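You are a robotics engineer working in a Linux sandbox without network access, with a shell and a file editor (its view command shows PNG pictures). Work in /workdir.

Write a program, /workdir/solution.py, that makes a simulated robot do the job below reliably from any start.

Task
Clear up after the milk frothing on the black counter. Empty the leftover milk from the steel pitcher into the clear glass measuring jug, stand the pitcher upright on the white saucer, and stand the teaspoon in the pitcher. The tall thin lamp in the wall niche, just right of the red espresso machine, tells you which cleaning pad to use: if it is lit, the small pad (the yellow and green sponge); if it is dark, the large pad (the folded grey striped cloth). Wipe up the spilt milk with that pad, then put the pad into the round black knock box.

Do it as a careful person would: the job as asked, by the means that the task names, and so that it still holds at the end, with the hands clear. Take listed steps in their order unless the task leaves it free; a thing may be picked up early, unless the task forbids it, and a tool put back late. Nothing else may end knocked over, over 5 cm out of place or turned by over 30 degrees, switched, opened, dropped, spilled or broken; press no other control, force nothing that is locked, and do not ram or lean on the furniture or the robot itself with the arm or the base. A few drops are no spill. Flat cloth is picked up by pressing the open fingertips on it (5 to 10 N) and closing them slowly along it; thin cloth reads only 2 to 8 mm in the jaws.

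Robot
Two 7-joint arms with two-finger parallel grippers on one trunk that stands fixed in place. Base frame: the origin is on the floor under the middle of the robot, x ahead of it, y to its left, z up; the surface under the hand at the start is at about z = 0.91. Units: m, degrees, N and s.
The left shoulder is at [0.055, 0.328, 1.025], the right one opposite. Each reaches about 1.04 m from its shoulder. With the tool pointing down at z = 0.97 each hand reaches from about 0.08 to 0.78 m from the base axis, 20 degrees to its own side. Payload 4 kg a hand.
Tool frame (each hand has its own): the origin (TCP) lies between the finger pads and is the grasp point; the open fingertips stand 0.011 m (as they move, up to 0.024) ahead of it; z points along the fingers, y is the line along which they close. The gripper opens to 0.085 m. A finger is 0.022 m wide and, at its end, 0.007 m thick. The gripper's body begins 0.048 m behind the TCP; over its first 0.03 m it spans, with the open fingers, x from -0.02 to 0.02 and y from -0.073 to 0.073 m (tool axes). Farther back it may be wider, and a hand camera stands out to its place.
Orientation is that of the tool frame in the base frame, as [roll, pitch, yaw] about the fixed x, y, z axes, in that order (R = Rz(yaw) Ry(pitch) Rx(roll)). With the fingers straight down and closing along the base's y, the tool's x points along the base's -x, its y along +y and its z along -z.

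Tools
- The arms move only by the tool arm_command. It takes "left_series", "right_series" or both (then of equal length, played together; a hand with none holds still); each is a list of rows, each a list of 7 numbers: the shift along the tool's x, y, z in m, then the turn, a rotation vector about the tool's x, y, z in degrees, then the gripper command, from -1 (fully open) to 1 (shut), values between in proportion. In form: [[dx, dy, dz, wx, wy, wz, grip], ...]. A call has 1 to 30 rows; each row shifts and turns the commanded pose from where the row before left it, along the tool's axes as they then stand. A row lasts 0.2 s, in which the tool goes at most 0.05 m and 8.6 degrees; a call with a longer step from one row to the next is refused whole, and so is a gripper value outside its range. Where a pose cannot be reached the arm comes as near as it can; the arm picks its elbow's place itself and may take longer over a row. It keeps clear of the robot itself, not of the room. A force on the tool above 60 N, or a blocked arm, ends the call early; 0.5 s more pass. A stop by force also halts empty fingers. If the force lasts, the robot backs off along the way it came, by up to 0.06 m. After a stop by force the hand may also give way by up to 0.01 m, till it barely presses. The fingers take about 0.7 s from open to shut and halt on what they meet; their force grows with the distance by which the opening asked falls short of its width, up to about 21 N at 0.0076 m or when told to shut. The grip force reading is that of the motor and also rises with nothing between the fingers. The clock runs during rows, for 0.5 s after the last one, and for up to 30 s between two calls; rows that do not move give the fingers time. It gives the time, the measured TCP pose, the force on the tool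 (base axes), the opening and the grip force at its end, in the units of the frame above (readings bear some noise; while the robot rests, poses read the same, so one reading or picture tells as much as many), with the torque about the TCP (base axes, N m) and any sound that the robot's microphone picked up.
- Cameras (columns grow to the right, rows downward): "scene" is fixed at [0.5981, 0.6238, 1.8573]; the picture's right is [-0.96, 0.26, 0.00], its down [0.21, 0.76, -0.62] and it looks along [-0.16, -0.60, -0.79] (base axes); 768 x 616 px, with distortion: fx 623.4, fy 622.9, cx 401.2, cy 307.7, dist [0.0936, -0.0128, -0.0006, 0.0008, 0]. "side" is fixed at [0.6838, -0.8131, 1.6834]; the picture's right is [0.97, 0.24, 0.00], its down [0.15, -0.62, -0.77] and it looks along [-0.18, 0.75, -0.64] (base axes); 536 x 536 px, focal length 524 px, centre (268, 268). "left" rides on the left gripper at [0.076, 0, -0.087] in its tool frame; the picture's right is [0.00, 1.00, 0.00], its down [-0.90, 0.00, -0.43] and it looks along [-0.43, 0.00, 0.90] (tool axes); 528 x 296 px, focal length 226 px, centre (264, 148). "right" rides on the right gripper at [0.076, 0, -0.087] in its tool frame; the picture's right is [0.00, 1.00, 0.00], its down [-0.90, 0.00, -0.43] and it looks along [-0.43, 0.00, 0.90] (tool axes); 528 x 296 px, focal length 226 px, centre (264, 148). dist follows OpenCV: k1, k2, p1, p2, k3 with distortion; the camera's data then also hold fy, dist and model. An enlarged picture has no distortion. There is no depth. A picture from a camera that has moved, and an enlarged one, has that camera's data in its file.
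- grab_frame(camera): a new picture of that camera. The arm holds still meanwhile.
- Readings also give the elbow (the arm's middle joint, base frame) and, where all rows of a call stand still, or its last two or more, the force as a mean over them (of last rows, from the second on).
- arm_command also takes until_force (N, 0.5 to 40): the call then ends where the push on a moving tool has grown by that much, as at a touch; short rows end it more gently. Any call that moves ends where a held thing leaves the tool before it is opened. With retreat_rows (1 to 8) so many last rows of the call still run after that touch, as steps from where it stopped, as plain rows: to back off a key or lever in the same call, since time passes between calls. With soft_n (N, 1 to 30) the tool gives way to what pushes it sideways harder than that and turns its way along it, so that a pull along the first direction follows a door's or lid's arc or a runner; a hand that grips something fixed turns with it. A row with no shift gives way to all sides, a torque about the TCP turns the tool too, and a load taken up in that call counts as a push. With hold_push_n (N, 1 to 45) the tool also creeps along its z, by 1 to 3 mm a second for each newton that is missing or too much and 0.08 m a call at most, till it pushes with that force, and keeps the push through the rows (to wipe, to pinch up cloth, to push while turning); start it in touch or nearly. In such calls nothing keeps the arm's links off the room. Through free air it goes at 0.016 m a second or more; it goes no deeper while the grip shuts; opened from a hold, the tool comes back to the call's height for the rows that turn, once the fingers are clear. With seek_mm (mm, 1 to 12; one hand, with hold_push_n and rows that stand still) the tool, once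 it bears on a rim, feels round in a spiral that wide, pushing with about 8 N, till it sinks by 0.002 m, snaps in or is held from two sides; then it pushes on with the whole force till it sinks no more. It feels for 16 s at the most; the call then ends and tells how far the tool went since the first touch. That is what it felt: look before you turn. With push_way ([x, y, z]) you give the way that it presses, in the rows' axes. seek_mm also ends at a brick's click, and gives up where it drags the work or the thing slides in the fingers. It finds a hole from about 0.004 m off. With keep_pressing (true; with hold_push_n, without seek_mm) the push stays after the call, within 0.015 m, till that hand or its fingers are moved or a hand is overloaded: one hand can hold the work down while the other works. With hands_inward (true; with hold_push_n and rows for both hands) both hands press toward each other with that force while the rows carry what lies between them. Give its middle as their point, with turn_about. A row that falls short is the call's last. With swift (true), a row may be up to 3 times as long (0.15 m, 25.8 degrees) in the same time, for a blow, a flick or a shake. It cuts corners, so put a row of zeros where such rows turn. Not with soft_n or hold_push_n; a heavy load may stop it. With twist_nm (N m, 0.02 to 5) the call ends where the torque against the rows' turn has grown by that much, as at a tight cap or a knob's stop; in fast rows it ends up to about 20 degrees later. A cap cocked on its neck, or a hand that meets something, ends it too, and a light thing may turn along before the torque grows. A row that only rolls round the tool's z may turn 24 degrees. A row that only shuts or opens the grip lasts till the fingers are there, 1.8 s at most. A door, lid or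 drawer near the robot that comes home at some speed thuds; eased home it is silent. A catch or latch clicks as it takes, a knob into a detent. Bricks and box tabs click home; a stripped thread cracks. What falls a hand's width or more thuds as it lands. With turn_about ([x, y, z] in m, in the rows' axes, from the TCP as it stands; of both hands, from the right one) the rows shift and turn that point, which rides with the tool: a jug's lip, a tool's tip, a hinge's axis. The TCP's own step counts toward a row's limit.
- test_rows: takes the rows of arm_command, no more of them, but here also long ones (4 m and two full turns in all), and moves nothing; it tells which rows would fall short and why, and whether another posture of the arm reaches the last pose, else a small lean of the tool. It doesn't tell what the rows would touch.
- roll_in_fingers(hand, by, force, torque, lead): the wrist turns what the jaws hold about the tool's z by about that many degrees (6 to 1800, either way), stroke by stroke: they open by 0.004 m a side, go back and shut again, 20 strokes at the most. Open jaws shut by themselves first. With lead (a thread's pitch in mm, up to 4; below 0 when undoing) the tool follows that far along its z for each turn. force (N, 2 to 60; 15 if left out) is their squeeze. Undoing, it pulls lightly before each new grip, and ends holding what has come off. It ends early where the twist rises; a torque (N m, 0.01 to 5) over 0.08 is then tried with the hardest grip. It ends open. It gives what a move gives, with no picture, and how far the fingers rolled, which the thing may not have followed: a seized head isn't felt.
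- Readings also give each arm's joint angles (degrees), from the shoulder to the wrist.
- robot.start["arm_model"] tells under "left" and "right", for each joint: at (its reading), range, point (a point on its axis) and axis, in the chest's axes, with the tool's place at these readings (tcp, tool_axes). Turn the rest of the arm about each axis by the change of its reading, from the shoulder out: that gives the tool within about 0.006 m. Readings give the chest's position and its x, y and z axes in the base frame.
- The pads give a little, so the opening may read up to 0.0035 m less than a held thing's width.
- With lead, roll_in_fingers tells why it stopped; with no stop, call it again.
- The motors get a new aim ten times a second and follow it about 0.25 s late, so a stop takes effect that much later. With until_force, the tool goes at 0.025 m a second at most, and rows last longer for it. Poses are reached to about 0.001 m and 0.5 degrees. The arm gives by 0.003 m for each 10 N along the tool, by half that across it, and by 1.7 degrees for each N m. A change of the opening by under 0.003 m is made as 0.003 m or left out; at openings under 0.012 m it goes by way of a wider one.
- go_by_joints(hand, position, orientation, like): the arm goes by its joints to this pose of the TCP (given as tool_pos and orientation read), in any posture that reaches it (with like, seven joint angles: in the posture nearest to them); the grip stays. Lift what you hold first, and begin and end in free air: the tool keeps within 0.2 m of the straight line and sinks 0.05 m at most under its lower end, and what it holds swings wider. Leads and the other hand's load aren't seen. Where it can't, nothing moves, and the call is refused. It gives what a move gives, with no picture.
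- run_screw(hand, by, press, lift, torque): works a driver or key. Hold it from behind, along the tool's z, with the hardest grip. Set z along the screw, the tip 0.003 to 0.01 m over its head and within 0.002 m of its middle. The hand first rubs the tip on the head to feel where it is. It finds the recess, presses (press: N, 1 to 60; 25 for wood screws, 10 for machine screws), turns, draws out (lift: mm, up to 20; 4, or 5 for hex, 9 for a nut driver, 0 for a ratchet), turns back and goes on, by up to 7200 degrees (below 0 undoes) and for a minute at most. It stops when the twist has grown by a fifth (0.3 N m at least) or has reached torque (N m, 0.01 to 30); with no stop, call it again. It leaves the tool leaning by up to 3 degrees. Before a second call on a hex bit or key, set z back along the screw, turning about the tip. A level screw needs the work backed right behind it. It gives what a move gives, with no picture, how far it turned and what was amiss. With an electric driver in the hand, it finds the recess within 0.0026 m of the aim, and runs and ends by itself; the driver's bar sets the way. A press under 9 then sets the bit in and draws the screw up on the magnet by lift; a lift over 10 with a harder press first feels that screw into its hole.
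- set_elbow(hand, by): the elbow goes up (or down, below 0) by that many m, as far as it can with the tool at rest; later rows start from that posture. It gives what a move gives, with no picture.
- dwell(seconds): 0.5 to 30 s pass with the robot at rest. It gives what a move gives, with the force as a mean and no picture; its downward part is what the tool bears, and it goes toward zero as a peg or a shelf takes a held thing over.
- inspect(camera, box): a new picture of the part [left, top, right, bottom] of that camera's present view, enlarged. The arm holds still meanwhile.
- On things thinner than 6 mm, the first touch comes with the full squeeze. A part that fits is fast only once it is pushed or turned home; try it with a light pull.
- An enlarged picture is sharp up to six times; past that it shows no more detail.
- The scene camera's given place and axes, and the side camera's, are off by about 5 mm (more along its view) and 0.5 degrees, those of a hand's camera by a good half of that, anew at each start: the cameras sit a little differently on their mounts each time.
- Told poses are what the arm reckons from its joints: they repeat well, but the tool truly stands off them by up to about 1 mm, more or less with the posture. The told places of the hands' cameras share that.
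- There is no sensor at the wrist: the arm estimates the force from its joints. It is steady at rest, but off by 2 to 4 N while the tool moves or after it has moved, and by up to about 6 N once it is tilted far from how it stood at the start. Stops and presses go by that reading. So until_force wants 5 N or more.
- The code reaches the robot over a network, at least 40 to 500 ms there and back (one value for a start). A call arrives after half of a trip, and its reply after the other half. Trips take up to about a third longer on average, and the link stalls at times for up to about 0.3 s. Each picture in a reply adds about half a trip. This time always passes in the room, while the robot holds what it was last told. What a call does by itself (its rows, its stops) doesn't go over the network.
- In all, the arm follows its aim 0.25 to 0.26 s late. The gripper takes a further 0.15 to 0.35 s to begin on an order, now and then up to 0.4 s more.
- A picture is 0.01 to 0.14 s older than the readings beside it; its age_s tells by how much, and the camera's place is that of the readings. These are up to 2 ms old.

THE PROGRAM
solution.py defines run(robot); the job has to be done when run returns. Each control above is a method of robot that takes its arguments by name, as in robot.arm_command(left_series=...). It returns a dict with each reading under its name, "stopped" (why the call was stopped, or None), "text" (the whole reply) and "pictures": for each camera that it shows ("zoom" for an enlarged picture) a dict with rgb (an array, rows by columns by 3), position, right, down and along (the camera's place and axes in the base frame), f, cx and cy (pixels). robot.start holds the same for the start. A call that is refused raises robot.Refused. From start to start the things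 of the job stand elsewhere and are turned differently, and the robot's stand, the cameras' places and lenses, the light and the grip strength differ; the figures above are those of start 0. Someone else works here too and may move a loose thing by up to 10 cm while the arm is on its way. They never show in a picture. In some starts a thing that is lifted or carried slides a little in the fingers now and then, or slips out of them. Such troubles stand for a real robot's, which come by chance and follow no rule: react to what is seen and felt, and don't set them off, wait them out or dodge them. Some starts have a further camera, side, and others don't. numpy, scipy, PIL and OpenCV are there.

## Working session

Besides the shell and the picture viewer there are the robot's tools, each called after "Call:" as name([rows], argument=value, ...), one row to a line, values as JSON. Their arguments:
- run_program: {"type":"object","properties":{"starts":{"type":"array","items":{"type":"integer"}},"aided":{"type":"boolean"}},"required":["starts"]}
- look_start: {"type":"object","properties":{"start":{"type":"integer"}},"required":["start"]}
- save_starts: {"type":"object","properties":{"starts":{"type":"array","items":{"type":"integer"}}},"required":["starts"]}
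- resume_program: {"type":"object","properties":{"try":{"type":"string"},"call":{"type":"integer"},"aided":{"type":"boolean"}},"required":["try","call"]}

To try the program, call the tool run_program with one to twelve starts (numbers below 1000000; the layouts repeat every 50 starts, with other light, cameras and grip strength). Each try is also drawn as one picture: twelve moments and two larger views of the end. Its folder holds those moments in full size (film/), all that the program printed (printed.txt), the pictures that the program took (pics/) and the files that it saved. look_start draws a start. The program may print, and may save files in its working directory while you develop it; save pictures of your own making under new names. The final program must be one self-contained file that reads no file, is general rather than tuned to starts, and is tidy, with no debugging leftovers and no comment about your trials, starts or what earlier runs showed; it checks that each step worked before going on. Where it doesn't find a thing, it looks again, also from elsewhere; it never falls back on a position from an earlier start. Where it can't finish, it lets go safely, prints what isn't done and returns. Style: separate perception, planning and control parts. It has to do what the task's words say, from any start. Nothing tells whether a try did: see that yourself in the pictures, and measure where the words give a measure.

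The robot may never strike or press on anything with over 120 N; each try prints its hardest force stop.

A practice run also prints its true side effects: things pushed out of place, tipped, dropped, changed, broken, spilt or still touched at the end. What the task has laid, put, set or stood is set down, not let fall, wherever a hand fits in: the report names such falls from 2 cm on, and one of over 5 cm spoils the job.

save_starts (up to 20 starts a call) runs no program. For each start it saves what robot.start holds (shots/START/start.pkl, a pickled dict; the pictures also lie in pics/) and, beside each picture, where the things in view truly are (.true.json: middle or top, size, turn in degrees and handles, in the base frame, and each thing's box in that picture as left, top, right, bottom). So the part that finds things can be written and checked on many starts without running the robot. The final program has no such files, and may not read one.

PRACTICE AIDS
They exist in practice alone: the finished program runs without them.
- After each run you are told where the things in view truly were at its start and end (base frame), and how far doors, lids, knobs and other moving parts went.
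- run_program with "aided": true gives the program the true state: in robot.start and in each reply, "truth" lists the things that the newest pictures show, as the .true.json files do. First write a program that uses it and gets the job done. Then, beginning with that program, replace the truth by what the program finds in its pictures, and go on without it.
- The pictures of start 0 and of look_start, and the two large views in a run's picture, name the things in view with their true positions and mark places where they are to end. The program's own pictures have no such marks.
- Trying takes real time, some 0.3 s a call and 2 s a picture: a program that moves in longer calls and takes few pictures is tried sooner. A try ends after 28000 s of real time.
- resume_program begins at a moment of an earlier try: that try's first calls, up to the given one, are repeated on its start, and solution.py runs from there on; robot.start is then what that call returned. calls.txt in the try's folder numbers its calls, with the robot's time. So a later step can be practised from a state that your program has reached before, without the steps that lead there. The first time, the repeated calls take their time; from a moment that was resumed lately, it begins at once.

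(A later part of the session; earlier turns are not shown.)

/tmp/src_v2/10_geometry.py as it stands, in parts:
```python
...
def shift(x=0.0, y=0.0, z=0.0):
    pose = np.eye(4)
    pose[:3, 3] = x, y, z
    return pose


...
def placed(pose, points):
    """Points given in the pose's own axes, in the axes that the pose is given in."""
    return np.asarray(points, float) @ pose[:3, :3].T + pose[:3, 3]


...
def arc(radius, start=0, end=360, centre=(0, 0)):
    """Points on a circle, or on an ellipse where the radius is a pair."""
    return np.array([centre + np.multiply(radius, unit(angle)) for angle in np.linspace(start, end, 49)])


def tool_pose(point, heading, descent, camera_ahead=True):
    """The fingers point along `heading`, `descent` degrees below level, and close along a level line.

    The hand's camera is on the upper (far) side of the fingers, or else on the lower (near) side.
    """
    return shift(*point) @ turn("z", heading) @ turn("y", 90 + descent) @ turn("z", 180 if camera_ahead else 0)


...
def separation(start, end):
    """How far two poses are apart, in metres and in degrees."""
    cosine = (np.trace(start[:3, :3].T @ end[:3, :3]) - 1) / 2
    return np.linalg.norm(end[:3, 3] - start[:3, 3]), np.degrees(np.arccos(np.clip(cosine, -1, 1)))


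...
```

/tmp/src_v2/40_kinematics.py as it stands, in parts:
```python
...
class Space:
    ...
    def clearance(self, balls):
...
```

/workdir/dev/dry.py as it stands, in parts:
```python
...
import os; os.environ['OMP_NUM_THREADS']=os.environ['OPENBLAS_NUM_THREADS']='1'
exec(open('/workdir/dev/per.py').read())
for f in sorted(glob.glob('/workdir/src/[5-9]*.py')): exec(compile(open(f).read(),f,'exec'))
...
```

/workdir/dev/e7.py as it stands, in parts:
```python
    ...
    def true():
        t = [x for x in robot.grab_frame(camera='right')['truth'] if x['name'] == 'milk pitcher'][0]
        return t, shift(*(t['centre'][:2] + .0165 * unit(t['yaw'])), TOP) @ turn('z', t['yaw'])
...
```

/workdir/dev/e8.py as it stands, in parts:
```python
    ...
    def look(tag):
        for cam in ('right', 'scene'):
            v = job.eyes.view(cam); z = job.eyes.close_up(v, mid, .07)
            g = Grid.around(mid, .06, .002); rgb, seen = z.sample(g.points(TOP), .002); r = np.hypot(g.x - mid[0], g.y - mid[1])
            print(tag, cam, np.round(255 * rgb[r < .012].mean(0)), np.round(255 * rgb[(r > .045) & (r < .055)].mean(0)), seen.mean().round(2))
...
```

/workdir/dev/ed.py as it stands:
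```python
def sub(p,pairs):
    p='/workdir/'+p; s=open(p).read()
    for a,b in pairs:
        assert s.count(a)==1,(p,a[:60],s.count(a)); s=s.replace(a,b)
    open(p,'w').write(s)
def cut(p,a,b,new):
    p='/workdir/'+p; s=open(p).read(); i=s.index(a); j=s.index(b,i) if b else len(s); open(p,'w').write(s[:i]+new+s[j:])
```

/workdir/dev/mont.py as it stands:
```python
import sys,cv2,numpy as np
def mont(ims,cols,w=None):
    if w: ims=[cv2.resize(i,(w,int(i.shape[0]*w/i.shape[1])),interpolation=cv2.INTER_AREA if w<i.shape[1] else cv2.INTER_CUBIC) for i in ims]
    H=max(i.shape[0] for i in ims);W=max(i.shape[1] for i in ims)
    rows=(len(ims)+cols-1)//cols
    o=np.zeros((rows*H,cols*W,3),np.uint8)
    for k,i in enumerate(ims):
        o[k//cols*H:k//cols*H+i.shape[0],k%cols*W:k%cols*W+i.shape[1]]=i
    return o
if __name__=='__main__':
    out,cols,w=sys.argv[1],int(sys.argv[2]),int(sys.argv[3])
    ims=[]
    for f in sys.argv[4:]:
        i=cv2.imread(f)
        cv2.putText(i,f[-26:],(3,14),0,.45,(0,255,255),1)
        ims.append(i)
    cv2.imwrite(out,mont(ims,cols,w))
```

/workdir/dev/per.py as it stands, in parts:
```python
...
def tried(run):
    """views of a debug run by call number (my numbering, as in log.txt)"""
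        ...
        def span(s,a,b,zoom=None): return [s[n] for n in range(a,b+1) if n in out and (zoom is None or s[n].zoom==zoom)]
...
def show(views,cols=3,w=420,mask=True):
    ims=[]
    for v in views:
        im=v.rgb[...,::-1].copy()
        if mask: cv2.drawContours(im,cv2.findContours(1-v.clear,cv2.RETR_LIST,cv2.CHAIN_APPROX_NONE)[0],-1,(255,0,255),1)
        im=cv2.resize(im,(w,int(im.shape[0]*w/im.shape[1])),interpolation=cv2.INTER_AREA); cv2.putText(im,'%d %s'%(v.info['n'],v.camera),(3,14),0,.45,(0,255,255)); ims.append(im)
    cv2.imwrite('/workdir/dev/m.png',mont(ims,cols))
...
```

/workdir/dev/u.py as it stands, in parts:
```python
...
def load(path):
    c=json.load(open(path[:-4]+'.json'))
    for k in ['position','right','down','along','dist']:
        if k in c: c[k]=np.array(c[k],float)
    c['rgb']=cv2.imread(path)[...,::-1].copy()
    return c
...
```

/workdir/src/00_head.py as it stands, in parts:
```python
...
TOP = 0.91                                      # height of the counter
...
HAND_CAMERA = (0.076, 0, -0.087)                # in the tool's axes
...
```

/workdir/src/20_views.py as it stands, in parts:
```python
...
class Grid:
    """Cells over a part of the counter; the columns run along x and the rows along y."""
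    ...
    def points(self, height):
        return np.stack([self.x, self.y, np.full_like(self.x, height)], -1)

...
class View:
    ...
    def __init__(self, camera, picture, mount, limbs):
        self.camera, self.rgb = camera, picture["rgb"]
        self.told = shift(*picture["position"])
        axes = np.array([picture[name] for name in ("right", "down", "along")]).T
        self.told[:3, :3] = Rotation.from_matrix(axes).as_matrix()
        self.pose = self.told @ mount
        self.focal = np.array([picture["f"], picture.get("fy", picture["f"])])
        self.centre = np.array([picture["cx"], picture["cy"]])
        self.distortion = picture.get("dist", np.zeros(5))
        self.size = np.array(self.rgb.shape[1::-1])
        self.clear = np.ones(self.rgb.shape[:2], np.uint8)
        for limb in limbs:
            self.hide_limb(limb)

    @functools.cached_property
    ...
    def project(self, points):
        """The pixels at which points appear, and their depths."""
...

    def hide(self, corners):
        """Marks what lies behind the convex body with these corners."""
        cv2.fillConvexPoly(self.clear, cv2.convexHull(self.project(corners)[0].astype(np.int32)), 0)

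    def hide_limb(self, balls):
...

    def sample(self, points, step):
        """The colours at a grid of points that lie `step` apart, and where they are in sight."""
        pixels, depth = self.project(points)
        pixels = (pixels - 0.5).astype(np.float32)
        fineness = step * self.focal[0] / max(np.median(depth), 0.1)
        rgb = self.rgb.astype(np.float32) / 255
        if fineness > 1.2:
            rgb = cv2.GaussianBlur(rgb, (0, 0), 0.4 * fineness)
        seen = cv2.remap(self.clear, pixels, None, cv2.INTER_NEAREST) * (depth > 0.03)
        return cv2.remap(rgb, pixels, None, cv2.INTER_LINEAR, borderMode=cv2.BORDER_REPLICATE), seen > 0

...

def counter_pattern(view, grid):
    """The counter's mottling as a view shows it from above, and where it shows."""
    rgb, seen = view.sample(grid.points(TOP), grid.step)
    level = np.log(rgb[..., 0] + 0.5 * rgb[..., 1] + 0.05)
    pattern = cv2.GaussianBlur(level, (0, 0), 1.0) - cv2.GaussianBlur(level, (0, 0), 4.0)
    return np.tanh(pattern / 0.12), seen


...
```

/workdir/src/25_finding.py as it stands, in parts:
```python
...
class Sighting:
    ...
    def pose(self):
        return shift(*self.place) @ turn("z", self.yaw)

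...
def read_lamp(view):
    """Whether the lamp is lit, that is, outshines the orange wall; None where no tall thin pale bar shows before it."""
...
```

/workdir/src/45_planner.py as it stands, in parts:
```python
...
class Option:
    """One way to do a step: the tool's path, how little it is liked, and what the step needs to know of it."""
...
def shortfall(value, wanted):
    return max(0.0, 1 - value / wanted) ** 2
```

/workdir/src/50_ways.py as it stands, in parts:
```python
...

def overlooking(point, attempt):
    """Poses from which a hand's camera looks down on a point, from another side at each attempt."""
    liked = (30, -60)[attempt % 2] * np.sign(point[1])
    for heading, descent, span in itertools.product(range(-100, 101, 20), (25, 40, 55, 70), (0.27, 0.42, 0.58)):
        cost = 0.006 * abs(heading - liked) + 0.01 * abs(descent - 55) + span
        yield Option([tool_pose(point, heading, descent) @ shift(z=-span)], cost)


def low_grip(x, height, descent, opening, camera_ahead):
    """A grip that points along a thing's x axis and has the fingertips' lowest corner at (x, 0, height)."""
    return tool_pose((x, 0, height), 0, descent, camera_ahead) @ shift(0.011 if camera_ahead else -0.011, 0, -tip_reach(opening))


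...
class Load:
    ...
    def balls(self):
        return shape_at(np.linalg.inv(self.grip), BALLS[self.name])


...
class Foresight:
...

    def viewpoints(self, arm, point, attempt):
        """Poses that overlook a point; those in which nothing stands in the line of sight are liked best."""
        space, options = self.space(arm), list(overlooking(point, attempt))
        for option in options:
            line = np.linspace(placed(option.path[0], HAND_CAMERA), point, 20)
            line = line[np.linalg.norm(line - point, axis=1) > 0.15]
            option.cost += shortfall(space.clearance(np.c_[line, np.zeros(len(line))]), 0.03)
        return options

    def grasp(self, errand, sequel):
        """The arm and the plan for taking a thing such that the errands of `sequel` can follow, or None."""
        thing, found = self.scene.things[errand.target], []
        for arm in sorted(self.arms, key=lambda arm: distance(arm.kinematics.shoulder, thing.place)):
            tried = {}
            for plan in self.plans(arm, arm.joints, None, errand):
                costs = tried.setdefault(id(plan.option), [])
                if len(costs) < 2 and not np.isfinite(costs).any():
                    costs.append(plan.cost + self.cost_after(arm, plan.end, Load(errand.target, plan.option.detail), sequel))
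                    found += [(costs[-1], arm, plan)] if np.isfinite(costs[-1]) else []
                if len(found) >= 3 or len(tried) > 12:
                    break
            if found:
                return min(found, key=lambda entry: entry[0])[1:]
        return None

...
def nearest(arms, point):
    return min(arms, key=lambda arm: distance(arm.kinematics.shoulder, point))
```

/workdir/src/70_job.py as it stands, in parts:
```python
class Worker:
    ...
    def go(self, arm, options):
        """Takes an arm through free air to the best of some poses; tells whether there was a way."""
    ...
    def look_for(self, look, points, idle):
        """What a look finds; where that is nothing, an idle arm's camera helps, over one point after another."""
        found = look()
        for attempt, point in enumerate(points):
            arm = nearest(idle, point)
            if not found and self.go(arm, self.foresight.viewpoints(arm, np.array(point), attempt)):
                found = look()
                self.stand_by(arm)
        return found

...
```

```bash
cd /workdir; ls shots | tr '\n' ' '; echo; ls runs | tr '\n' ' '; cat dev/per.py; cat dev/debug.py; cat dev/sum.py
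```

```text
0 1 10 11 12 13 14 15 16 17 18 19 2 20 21 22 23 24 25 26 27 28 29 3 30 31 32 33 34 35 36 37 38 39 4 5 6 7 8 9 
003_start0 004_start0 005_start4 006_start4 007_start4 008_start0 009_start0 010_start4 011_start4 012_start0 013_start0 014_start0 015_start1 015_start11 015_start12 015_start13 015_start2 015_start21 015_start3 015_start32 015_start5 015_start6 015_start7 015_start8 016_start11 016_start13 016_start4 017_start4 018_start4 019_start11 019_start13 019_start4 020_start4 021_start4 022_start4 023_start4 024_start0 024_start1 024_start12 024_start2 024_start21 024_start3 024_start4 024_start5 024_start6 024_start7 024_start8 024_start9 025_start2 026_start10 026_start14 026_start17 026_start19 026_start22 026_start23 026_start24 026_start31 026_start4 026_start5 026_start7 026_start8 """offline perception helpers"""
import pickle,json,glob,sys,time
sys.path.insert(0,'/workdir/dev')
from mont import mont
exec(open('/workdir/dev/exp_head.py').read())
for f in sorted(glob.glob('/workdir/src/[0-4]*.py')): exec(compile(open(f).read(),f,'exec'))
S12=[1,2,3,5,6,7,8,11,12,13,21,32]
np.set_printoptions(precision=4,suppress=True,linewidth=170)
def truth(s):
    T={}
    for f in glob.glob(f'/workdir/shots/{s}/pics/*.true.json'):
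        for x in json.load(open(f))['things']: T[x['name']]=x
    o={}
    t=T['milk pitcher']; o['pitcher']=(*(t['centre'][:2]+.0165*unit(t['yaw'])),t['yaw'])
    t=T['measuring jug']; o['jug']=(*(t['centre'][:2]+.0205*unit(t['yaw'])),t['yaw'])
    for k,n in (('saucer','saucer'),('spoon','teaspoon'),('knock box','knock box')): t=T[n]; o[k]=(*t['centre'][:2],t['yaw']+90*(k=='knock box'))
    for k,n in (('sponge','sponge'),('cloth','bar cloth')):
        if n in T:
            t=T[n]; C=np.array(t['corners']); a,b=C[1]-C[0],C[2]-C[1]
            o[k]=(*C[:,:2].mean(0),heading_of(a if np.hypot(*a[:2])>np.hypot(*b[:2]) else b))
    return o
def limbs_of(start,rd):
    L=[]
    for h in SIDES: L+=Kinematics(start,h).limbs(np.radians(rd[h+'_joint angles']),rd[h+'_opening'])
    return L
def start_views(s):
    d=pickle.load(open(f'/workdir/shots/{s}/start.pkl','rb')); L=limbs_of(d,d)
    return d,[View(n,p,np.eye(4),L) for n,p in d['pictures'].items()]
def survey(s,side=True):
    d,V0=start_views(s); log=pickle.load(open(f'/workdir/runs/015_start{s}/log.pkl','rb'))
    mk=lambda k,cam,m=np.eye(4): View(cam,log[k]['pic'],m,limbs_of(d,log[k]['readings']))
    names=[n for n in d['pictures'] if side or n!='side']
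    V1=[mk(n,n) for n in names]
    V0=[v for v in V0 if v.camera in names]
    mounts=calibrate([v for v in V0 if v.camera in SIDES]+[mk('lamp','left')]+V1)
    for v in V0: v.pose=v.told@mounts[v.camera]
    Z={k:mk(k,k.split(':')[0],mounts[k.split(':')[0]]) for k in log if ':' in k and k.split(':')[0] in names}
    Z['lamp']=mk('lampzoom','left',mounts['left']); Z['lampwide']=mk('lamp','left',mounts['left'])
    return V0,V1,Z,mounts
def tried(run):
    """views of a debug run by call number (my numbering, as in log.txt)"""
    dump=pickle.load(open(f'/workdir/runs/{run}/views.pkl','rb'))[2:]; files=[f for f in sorted(glob.glob(f'/workdir/runs/{run}/pics/*.png'),key=lambda f:int(f.split('/')[-1].split('_')[0])) if '/000_' not in f]
    assert len(dump)==len(files),(len(dump),len(files)); out={}
    class Lazy(dict):
        def __missing__(s,n):
            d,f=out[n]; v=View(d['camera'],{**d['picture'],'rgb':cv2.imread(f)[...,::-1].copy()},d['mount'],d['limbs']); v.info=d; v.zoom='zoom' in f; v.file=f; s[n]=v
            if v.zoom: v.counter_level=s[max(m for m in out if m<n and out[m][0]['camera']==d['camera'] and 'zoom' not in out[m][1])].counter_level
            return v
        def span(s,a,b,zoom=None): return [s[n] for n in range(a,b+1) if n in out and (zoom is None or s[n].zoom==zoom)]
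    for d,f in zip(dump,files): out[d['n']]=(d,f)
    return Lazy()
def show(views,cols=3,w=420,mask=True):
    ims=[]
    for v in views:
        im=v.rgb[...,::-1].copy()
        if mask: cv2.drawContours(im,cv2.findContours(1-v.clear,cv2.RETR_LIST,cv2.CHAIN_APPROX_NONE)[0],-1,(255,0,255),1)
        im=cv2.resize(im,(w,int(im.shape[0]*w/im.shape[1])),interpolation=cv2.INTER_AREA); cv2.putText(im,'%d %s'%(v.info['n'],v.camera),(3,14),0,.45,(0,255,255)); ims.append(im)
    cv2.imwrite('/workdir/dev/m.png',mont(ims,cols))
def steps_of(run):
    """step name -> (first call, last call, list of (a,b,text) sights)"""
    import re
    out={}; cur=None
    for l in open(f'/workdir/runs/{run}/log.txt'):
        if l.startswith('STEP'):
            n=int(l.split('#')[1])
            if cur: out[cur][1]=n
            cur=l.split()[1]; out[cur]=[n+1,9999,[]]
        m=re.match(r'  SIGHT #(\d+)-(\d+) (.*)',l)
        if m: out[cur][2].append((int(m[1]),int(m[2]),m[3]))
    return out
def scene_at(v):
    sc=Scene(None); sc.things={k:Sighting(p,y,.5) for k,(p,y) in v.info['things'].items()}; sc.spill=v.info['spill']; return sc
def true_at(v,name):
    t=v.info['truth'].get({'pitcher':'milk pitcher','jug':'measuring jug','spoon':'teaspoon','cloth':'bar cloth'}.get(name,name))
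    if 'corners' in t and name in('sponge','cloth'):
        C=np.array(t['corners']); a,b=C[1]-C[0],C[2]-C[1]; return Sighting(np.r_[C[:,:2].mean(0),TOP],heading_of(a if np.hypot(*a[:2])>np.hypot(*b[:2]) else b),1)
    yaw=t.get('yaw',0); return Sighting(np.r_[np.array(t['centre'][:2])+{'pitcher':.0165,'jug':.0205}.get(name,0)*unit(yaw),t['foot_top_z'][0] if name=='pitcher' else TOP],yaw+90*(name=='knock box'),1)


# ---- dev only
import time as _time, traceback as _tb, pickle as _pickle
_LOG = open('log.txt', 'w'); _T0 = _time.time(); _N = [0]; _TR = {}; _JOB = []; _DUMP = []
_NAMES = {'pitcher': 'milk pitcher', 'jug': 'measuring jug', 'spoon': 'teaspoon', 'cloth': 'bar cloth'}
def _log(*a): print(*a, file=_LOG, flush=True)
_call = Link.call
def _logged(self, control, **kw):
    _N[0] += 1
    r = _call(self, control, **kw)
    for x in r.get('truth') or []: _TR[x['name']] = x
    if control in ('grab_frame', 'inspect'):
        return r
    h = kw.get('hand') or ('left' if 'left_series' in kw else 'right')
    extra = {k: v for k, v in kw.items() if k in ('until_force', 'hold_push_n')}
    n = len(kw.get(h + '_series', []))
    dq = np.round(np.array(r[h + '_joint angles']) - kw['like']).astype(int).tolist() if 'like' in kw else ''
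    _log('#%d %.0f/%.0f' % (_N[0], r['time'], _time.time() - _T0), control[:3], h[0], n or '', extra or '', r[h + '_tool_pos'], 'F', r[h + '_force'], 'o', r[h + '_opening'], r[h + '_grasp_force'], dq,
         (r['stopped'] or '')[:150], [l for l in r['text'].split('\n') if 'sound' in l or 'heard' in l] or '')
    return r
Link.call = _logged
def _true(name):
    t = _TR.get(_NAMES.get(name, name))
    if t is None: return None
    if 'corners' in t and name in ('sponge', 'cloth'):
        C = np.array(t['corners']); a, b = C[1] - C[0], C[2] - C[1]
        return np.r_[C[:, :2].mean(0), heading_of(a if np.hypot(*a[:2]) > np.hypot(*b[:2]) else b)]
    yaw = t.get('yaw', 0)
    return np.r_[np.array(t['centre'][:2]) + {'pitcher': .0165, 'jug': .0205}.get(name, 0) * unit(yaw), yaw + 90 * (name == 'knock box')]
def _err(name, s):
    t = _true(name); p = LOOKS[name].period or 1e-9
    e = '' if t is None else ' err %.0f %.0f %.0f' % (*(1000 * (s.place[:2] - t[:2])), (s.yaw - t[2] + p / 2) % p - p / 2)
    return '%s %.3f %.3f %.0f s%.2f%s' % (name, *s.place[:2], s.yaw, s.score, e)
_sight = Scene.sight
def _s(self, name, near=None):
    n = _N[0]; r = _sight(self, name, near); _log('  SIGHT #%d-%d' % (n + 1, _N[0]), _err(name, r) if r else name + ' NONE'); return r
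Scene.sight = _s
_survey = Scene.survey
def _sv(self, views):
    old = dict(self.things); _survey(self, views)
    for k, v in self.things.items():
        if old.get(k) is not v: _log('  SURVEY', _err(k, v))
Scene.survey = _sv
_ts = tint_share
def tint_share(*a):
    r = _ts(*a); _log('  SHARE #%d' % _N[0], a[1].__name__, '%.2f' % r); return r
_iw = Scene.is_wiped
def _w(self):
    r = _iw(self); _log('  WIPED #%d' % _N[0], r); return r
Scene.is_wiped = _w
_fm = find_machine
def find_machine(v):
    r = _fm(v); _log('  MACHINE', r); return r
_li = Arm.lead_in
def _l(self, plan):
    p = plan.option.path[min(1, len(plan.option.path) - 1)]
    _log('  PLAN', self.side, 'cost %.2f/%.2f' % (plan.cost, plan.option.cost), 'hd %.0f dsc %.0f cam %.1f' % (heading_of(p[:2, 2]), -np.degrees(np.arcsin(p[2, 2])), p[2, 0]), p[:3, 3].round(3), np.degrees(plan.route[-1]).round().astype(int)); _li(self, plan)
Arm.lead_in = _l
_ch = Worker.check_hold
def _c(self, arm):
    t = _TR.get(_NAMES.get(arm.load.name, arm.load.name))
    if t:
        want = arm.pose @ np.linalg.inv(arm.load.grip)
        _log('  HOLD', arm.load.name, 'centre in own axes', (1000 * placed(np.linalg.inv(want), t['centre'])).round(), {k: v for k, v in t.items() if k not in ('name', 'centre', 'box', 'size', 'handles')} if arm.load.name != 'sponge' else (1000 * placed(np.linalg.inv(want), t['corners'])).round().astype(int).tolist())
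    _ch(arm)
Worker.check_hold = _c
_at = Job.attempt
def _a(self, step):
    _log('STEP', step.__name__, '#%d' % _N[0]); _JOB[:] = [self]; return _at(self, step)
Job.attempt = _a
_ti = Trouble.__init__
def _t(self, *a): _log('TROUBLE', *a); _ti(self, *a)
Trouble.__init__ = _t
_vo = Eyes.view_of
def _v(self, camera, picture):
    v = _vo(self, camera, picture)
    _DUMP.append(dict(n=_N[0], camera=camera, mount=self.mounts[camera], limbs=[l for a in self.arms for l in a.limbs()], picture={k: x for k, x in picture.items() if k != 'rgb'},
                      arms={a.side: (a.pose, a.opening, a.load and (a.load.name, a.load.grip)) for a in self.arms}, truth=dict(_TR),
                      things={k: (s.place, s.yaw) for k, s in _JOB[0].scene.things.items()} if _JOB else {}, spill=_JOB[0].scene.spill if _JOB else None))
    return v
Eyes.view_of = _v
_run = run
def run(robot):
    try: _run(robot)
    finally: _pickle.dump(_DUMP, open('views.pkl', 'wb')); _log('END')
"""summary of the logs of a try: python3 dev/sum.py 026"""
import sys,glob,re,collections
S=collections.defaultdict(list)
for f in sorted(glob.glob(f'/workdir/runs/{sys.argv[1]}_start*/log.txt')):
    s=f.split('start')[1].split('/')[0]; o=[]; step=''
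    for l in open(f):
        if l.startswith('STEP'): step=l.split()[1]
        if l.startswith('TROUBLE') and 'no arm has a way to the pitcher' not in l: o.append(l[8:70].strip())
        if 'heard' in l: o.append(step+' '+l.split()[0]+l[l.index('heard')+5:].strip()[:25])
        if 'NONE' in l and not (step=='stand_spoon' and 'spoon NONE' in l): o.append(l.strip())
        m=re.match(r'  SIGHT (\S+) (.*?) [-\d.]+ [-\d.]+ [-\d]+ s([\d.]+)(?: err (\S+) (\S+) (\S+))?',l)
        if m:
            S[m[2]].append((float(m[3]),s,m[1]))
            if m[4] and (abs(float(m[4]))>4 or abs(float(m[5]))>4 or abs(float(m[6]))>6): o.append(l.strip()[6:])
        m=re.match(r'  SHARE (\S+) (\S+) (\S+)',l)
        if m: S[m[2]].append((float(m[3]),s,m[1]))
        if 'WIPED' in l and 'False' in l: o.append(l.strip())
    if o: print(s,o)
for k,v in S.items(): print(k,len(v),sorted(v)[:3])
```

```bash
cd /workdir && ls shots/3 shots/3/pics; python3 -c "
import json
d=json.load(open([__import__('glob').glob('shots/3/pics/*scene.true.json')][0][0]))
print(json.dumps(d)[:3000])"; python3 dev/sum.py 026
```

```text
shots/3:
pics
start.pkl

shots/3/pics:
000_left.json
000_left.png
000_left.true.json
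000_right.json
000_right.png
000_right.true.json
000_scene.json
000_scene.png
000_scene.true.json
000_side.json
000_side.png
000_side.true.json
{"time_s": 0.0, "things": [{"name": "milk pitcher", "centre": [0.502, -0.419, 0.958], "size": [0.118, 0.083, 0.097], "yaw": -160.0, "tilt": 0, "foot_top_z": [0.91, 1.007], "box": [370, 475, 440, 542]}, {"name": "measuring jug", "centre": [0.644, -0.106, 0.966], "size": [0.154, 0.111, 0.112], "yaw": 130.0, "tilt": 0, "foot_top_z": [0.91, 1.022], "box": [486, 316, 547, 398]}, {"name": "saucer", "centre": [0.655, -0.347, 0.919], "size": [0.12, 0.12, 0.018], "yaw": 3.0, "tilt": 0, "foot_top_z": [0.91, 0.928], "box": [467, 462, 539, 533]}, {"name": "teaspoon", "centre": [0.369, -0.124, 0.917], "size": [0.14, 0.029, 0.014], "yaw": 169.0, "tilt": 0, "foot_top_z": [0.91, 0.924], "handles": [[0.388, -0.128, 0.917]], "box": [349, 342, 410, 372]}, {"name": "sponge", "centre": [0.34, 0.149, 0.926], "corners": [[0.391, 0.167, 0.913], [0.304, 0.189, 0.913], [0.289, 0.131, 0.913], [0.376, 0.109, 0.927]], "top_z": 0.942, "box": [377, 243, 423, 280]}, {"name": "knock box", "centre": [0.525, 0.259, 0.97], "size": [0.14, 0.15, 0.12], "yaw": 19.0, "tilt": 0, "foot_top_z": [0.91, 1.03], "box": [457, 192, 521, 268]}, {"name": "bar cloth", "centre": [0.429, 0.431, 0.913], "corners": [[0.485, 0.387, 0.913], [0.459, 0.494, 0.915], [0.377, 0.475, 0.911], [0.404, 0.367, 0.925]], "top_z": 0.925, "own_corners": [[0.377, 0.475, 0.911], [0.375, 0.469, 0.913], [0.376, 0.468, 0.914], [0.379, 0.472, 0.917]], "lies_open": 0.28, "box": [442, 184, 475, 213]}, {"name": "right steam arm", "centre": [0.714, 0.583, 1.205], "handles": [[0.709, 0.561, 1.21]], "moves": "turns", "axis": [0.0, 0.0, -1.0], "pivot": [0.735, 0.647, 1.286], "now": 0.0, "shut_open": [0.0, 100.0],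 "box": [581, 33, 630, 122]}]}
10 ['go_by_joints was refused: it found no way there; nothing moved', 'SIGHT #74-78 saucer NONE', 'no arm has a way to the spoon', 'the spoon is not in the fingers', 'SIGHT #146-151 pitcher NONE', 'WIPED #202 False', 'SIGHT #223-228 knock box NONE']
14 ['SIGHT #56-60 saucer NONE', 'SIGHT #63-67 saucer NONE', 'SIGHT #72-76 saucer NONE', 'SIGHT #79-84 saucer NONE', 'SIGHT #86-90 saucer NONE', 'SIGHT #103-107 saucer NONE', 'no arm has a way to the spoon', 'SIGHT #172-177 pitcher NONE', 'SIGHT #234-237 knock box NONE']
17 ['SIGHT #79-84 saucer NONE', 'SIGHT #128-134 pitcher NONE', 'SIGHT #198-201 knock box NONE']
19 ['SIGHT #120-125 pitcher NONE', 'SIGHT #188-192 knock box NONE']
22 ['SIGHT #76-81 saucer NONE', 'SIGHT #124-129 pitcher NONE']
23 ['SIGHT #66-70 saucer NONE', 'SIGHT #118-122 pitcher NONE', 'SIGHT #184-188 knock box NONE']
24 ['SIGHT #126-130 pitcher NONE', 'go_by_joints was refused: it found no way there; nothing moved', 'go_by_joints was refused: it found no way there; nothing moved', 'go_by_joints was refused: it found no way there; nothing moved']
31 ['#76-81 saucer 0.623 -0.451 0 s0.82 err -4 5 -0', 'SIGHT #84-87 saucer NONE', 'SIGHT #131-135 pitcher NONE', 'SIGHT #193-198 knock box NONE']
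4 ['SIGHT #109-114 pitcher NONE', 'SIGHT #174-179 knock box NONE']
5 ['SIGHT #113-118 pitcher NONE', 'SIGHT #179-182 knock box NONE']
7 ['go_by_joints was refused: it found no way there; nothing moved', 'go_by_joints was refused: it found no way there; nothing moved', 'SIGHT #69-74 saucer NONE', 'SIGHT #120-125 pitcher NONE']
8 ['SIGHT #84-88 saucer NONE', 'SIGHT #132-137 pitcher NONE']
jug 26 [(0.28, '22', '#47-53'), (0.31, '10', '#15-21'), (0.34, '22', '#39-45')]
pitcher 52 [(0.34, '10', '#138-143'), (0.34, '22', '#134-139'), (0.37, '23', '#110-115')]
lightness 14 [(0.19, '10', '#246'), (0.28, '31', '#216'), (0.54, '4', '#49')]
saucer 28 [(0.44, '4', '#59-63'), (0.45, '24', '#77-81'), (0.45, '5', '#64-68')]
spoon 14 [(0.53, '10', '#122-128'), (0.56, '14', '#128-134'), (0.57, '14', '#149-155')]
cloth 2 [(0.59, '31', '#158-163'), (0.71, '10', '#174-180')]
knock box 28 [(0.36, '8', '#195-200'), (0.4, '24', '#199-204'), (0.41, '7', '#184-189')]
sponge 10 [(0.59, '8', '#160-165'), (0.61, '17', '#158-164'), (0.7, '19', '#149-155')]
yellowness 10 [(0.14, '23', '#206'), (0.14, '8', '#219'), (0.16, '19', '#211')]
```

```bash
cd /workdir && cat dev/ed.py && cat > /tmp/t1.py <<'EOF'
exec(open('/workdir/dev/per.py').read())
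runs=[r.split('/')[-1] for r in sorted(glob.glob('/workdir/runs/026_*'))]
V=[]
for r in runs:
    t=tried(r); z=t.span(1,12,True)[0]; V.append(z)
    rgb0=z.rgb.copy(); res=[]
    for g in (0.5,0.65,0.8,1,1.25,1.5):
        z.rgb=np.clip(rgb0*g,0,255).astype(np.uint8); res.append(read_lamp(z))
    for c in ((1.15,1,.85),(.85,1,1.15),(1,1.12,1),(1,.88,1)):
        z.rgb=np.clip(rgb0*np.array(c),0,255).astype(np.uint8); res.append(read_lamp(z))
    z.rgb=rgb0
    print(r,res,[ (v.camera,round(v.counter_level,2)) for v in t.span(5,14,False)][:5])
show(V,6,250,False)
EOF
python3 /tmp/t1.py
```

```text
def sub(p,pairs):
    p='/workdir/'+p; s=open(p).read()
    for a,b in pairs:
        assert s.count(a)==1,(p,a[:60],s.count(a)); s=s.replace(a,b)
    open(p,'w').write(s)
def cut(p,a,b,new):
    p='/workdir/'+p; s=open(p).read(); i=s.index(a); j=s.index(b,i) if b else len(s); open(p,'w').write(s[:i]+new+s[j:])
026_start10 [True, True, True, True, True, True, True, True, True, True] [('scene', 0.16), ('right', 0.2), ('left', 0.17), ('side', 0.12), ('left', 0.16)]
026_start14 [True, True, True, True, True, True, True, True, True, True] [('scene', 0.1), ('right', 0.22), ('left', 0.19), ('side', 0.09), ('left', 0.19)]
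026_start17 [True, True, True, True, True, True, True, True, True, True] [('scene', 0.12), ('right', 0.21), ('left', 0.16), ('side', 0.15), ('left', 0.16)]
026_start19 [True, True, True, True, True, True, True, True, True, True] [('scene', 0.16), ('right', 0.22), ('left', 0.16), ('side', 0.21), ('left', 0.19)]
026_start22 [True, True, True, True, True, True, True, True, True, True] [('scene', 0.09), ('right', 0.19), ('left', 0.2), ('side', 0.13), ('left', 0.18)]
026_start23 [True, True, True, True, True, True, True, True, True, True] [('scene', 0.09), ('right', 0.2), ('left', 0.17), ('side', 0.17), ('left', 0.18)]
026_start24 [True, True, True, True, True, True, True, True, True, True] [('scene', 0.14), ('right', 0.22), ('left', 0.21), ('side', 0.17), ('left', 0.22)]
026_start31 [True, True, True, True, True, True, True, True, True, True] [('scene', 0.08), ('right', 0.16), ('left', 0.18), ('side', 0.16), ('left', 0.18)]
026_start4 [True, True, True, True, True, True, True, True, True, True] [('scene', 0.14), ('right', 0.21), ('left', 0.19), ('side', 0.18), ('left', 0.19)]
026_start5 [True, True, True, True, True, True, True, True, True, True] [('scene', 0.2), ('right', 0.24), ('left', 0.21), ('side', 0.16), ('left', 0.22)]
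026_start7 [True, True, True, True, True, True, True, True, True, True] [('scene', 0.1), ('right', 0.18), ('left', 0.18), ('side', 0.16), ('left', 0.19)]
026_start8 [True, True, True, True, True, True, True, True, True, True] [('scene', 0.1), ('right', 0.18), ('left', 0.19), ('side', 0.07), ('left', 0.15)]
```

View /workdir/dev/m.png

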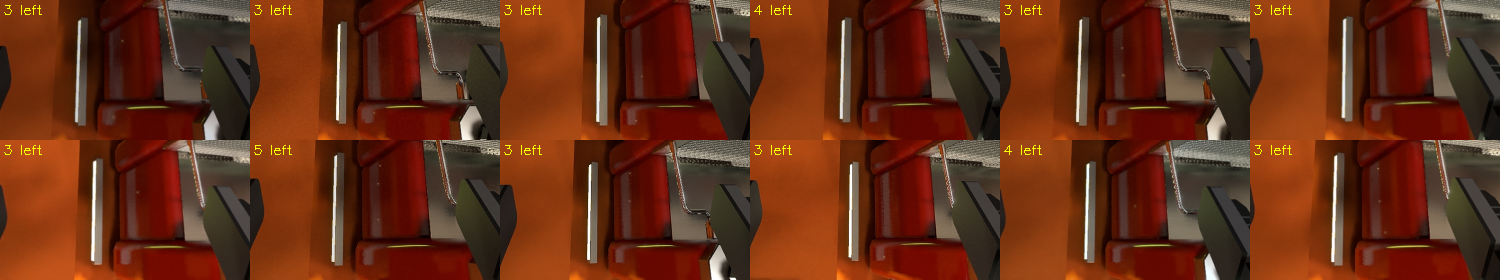

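```bash
cd /workdir && cp -r src /tmp/src_v3 && cat > /tmp/e1.py <<'EOF'
exec(open('/workdir/dev/ed.py').read())
sub('src/20_views.py',[('''        self.clear = np.ones(self.rgb.shape[:2], np.uint8)
        for limb in limbs:
            self.hide_limb(limb)
''','''        self.clear = self.sight_past(np.vstack([strung(limb) for limb in limbs]))
''')])
cut('src/20_views.py','    def hide(self, corners)','    def sample(','''    def sight_past(self, balls):
        """The pixels whose lines of sight miss some balls."""
        lens = np.array([(self.focal[0], 0, self.centre[0]), (0, self.focal[1], self.centre[1]), (0, 0, 1)])
        pixels = Grid((2, 2), self.size - 2, 4).points(0)[..., :2]
        rays = cv2.undistortPoints(pixels.reshape(-1, 1, 2), lens, np.array(self.distortion, float))[:, 0]
        rays = np.c_[rays, np.ones(len(rays))] / np.sqrt(1 + np.square(rays).sum(1))[:, None]
        centres = (balls[:, :3] - self.pose[:3, 3]) @ self.pose[:3, :3]
        grazing = np.square(centres).sum(1) - np.square(1.1 * balls[:, 3])
        ahead = (centres[:, 2] > 0) & (grazing > 0)
        clear = (rays @ centres[ahead].T < np.sqrt(grazing[ahead])).all(1).reshape(pixels.shape[:2])
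        return cv2.resize(clear.astype(np.uint8), self.size.tolist(), interpolation=cv2.INTER_NEAREST)

    def without(self, cylinders):
        """The same view with upright cylinders (x, y, radius, top) hidden as well."""
        view = copy.copy(self)
        view.clear = self.clear.copy()
        for x, y, radius, top in cylinders:
            rims = [(*point, height) for point in arc(radius, centre=(x, y))[::3] for height in (TOP, top)]
            cv2.fillConvexPoly(view.clear, cv2.convexHull(self.project(rims)[0].astype(np.int32)), 0)
        return view

''')
sub('src/20_views.py',[('''def counter_pattern(view, grid):''','''def strung(chain):
    """A chain of balls (rows of x, y, z and radius) with its gaps filled."""
    links = [np.linspace(a, b, 2 + int(2 * np.linalg.norm(b[:3] - a[:3]) / min(a[3], b[3]))) for a, b in zip(chain, chain[1:])]
    return np.vstack([chain, *links])


def counter_pattern(view, grid):''')])
cut('src/50_ways.py','def overlooking(point, attempt):','def low_grip','''def overlooking(point):
    """Poses from which a hand's camera looks down on a point."""
    for heading, descent, span in itertools.product(range(-100, 101, 20), (25, 40, 55, 70), (0.27, 0.42, 0.58)):
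        cost = 0.006 * abs(heading - 30 * np.sign(point[1])) + 0.01 * abs(descent - 55) + span
        yield Option([tool_pose(point, heading, descent) @ shift(z=-span)], cost)


''')
cut('src/50_ways.py','    def viewpoints(','    def grasp(','''    def viewpoints(self, arm, point, used):
        """Poses that overlook a point; those with a free line of sight and far from the `used` ones are liked best."""
        space, options = self.space(arm), list(overlooking(point))
        for option in options:
            line = np.linspace(placed(option.path[0], HAND_CAMERA), point, 20)
            line = line[np.linalg.norm(line - point, axis=1) > 0.15]
            option.cost += shortfall(space.clearance(np.c_[line, np.zeros(len(line))]), 0.03)
            option.cost += sum(3 * shortfall(separation(option.path[0], pose)[0], 0.35) for pose in used)
        return options

''')
sub('src/70_job.py',[('''        found = look()
        for attempt, point in enumerate(points):
            arm = nearest(idle, point)
            if not found and self.go(arm, self.foresight.viewpoints(arm, np.array(point), attempt)):
                found = look()
''','''        found, used = look(), []
        for point in points:
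            arm = nearest(idle, point)
            if not found and self.go(arm, self.foresight.viewpoints(arm, np.array(point), used)):
                used.append(arm.pose)
                found = look()
''')])
EOF
python3 /tmp/e1.py && cat > /tmp/t2.py <<'EOF'
exec(open('/workdir/dev/per.py').read())
t=tried('026_start14')
t0=time.time(); V=t.span(56,76); print((time.time()-t0)/len(V))
show(V,5,330)
EOF
python3 /tmp/t2.py
```

```text
0.022528727849324543
```

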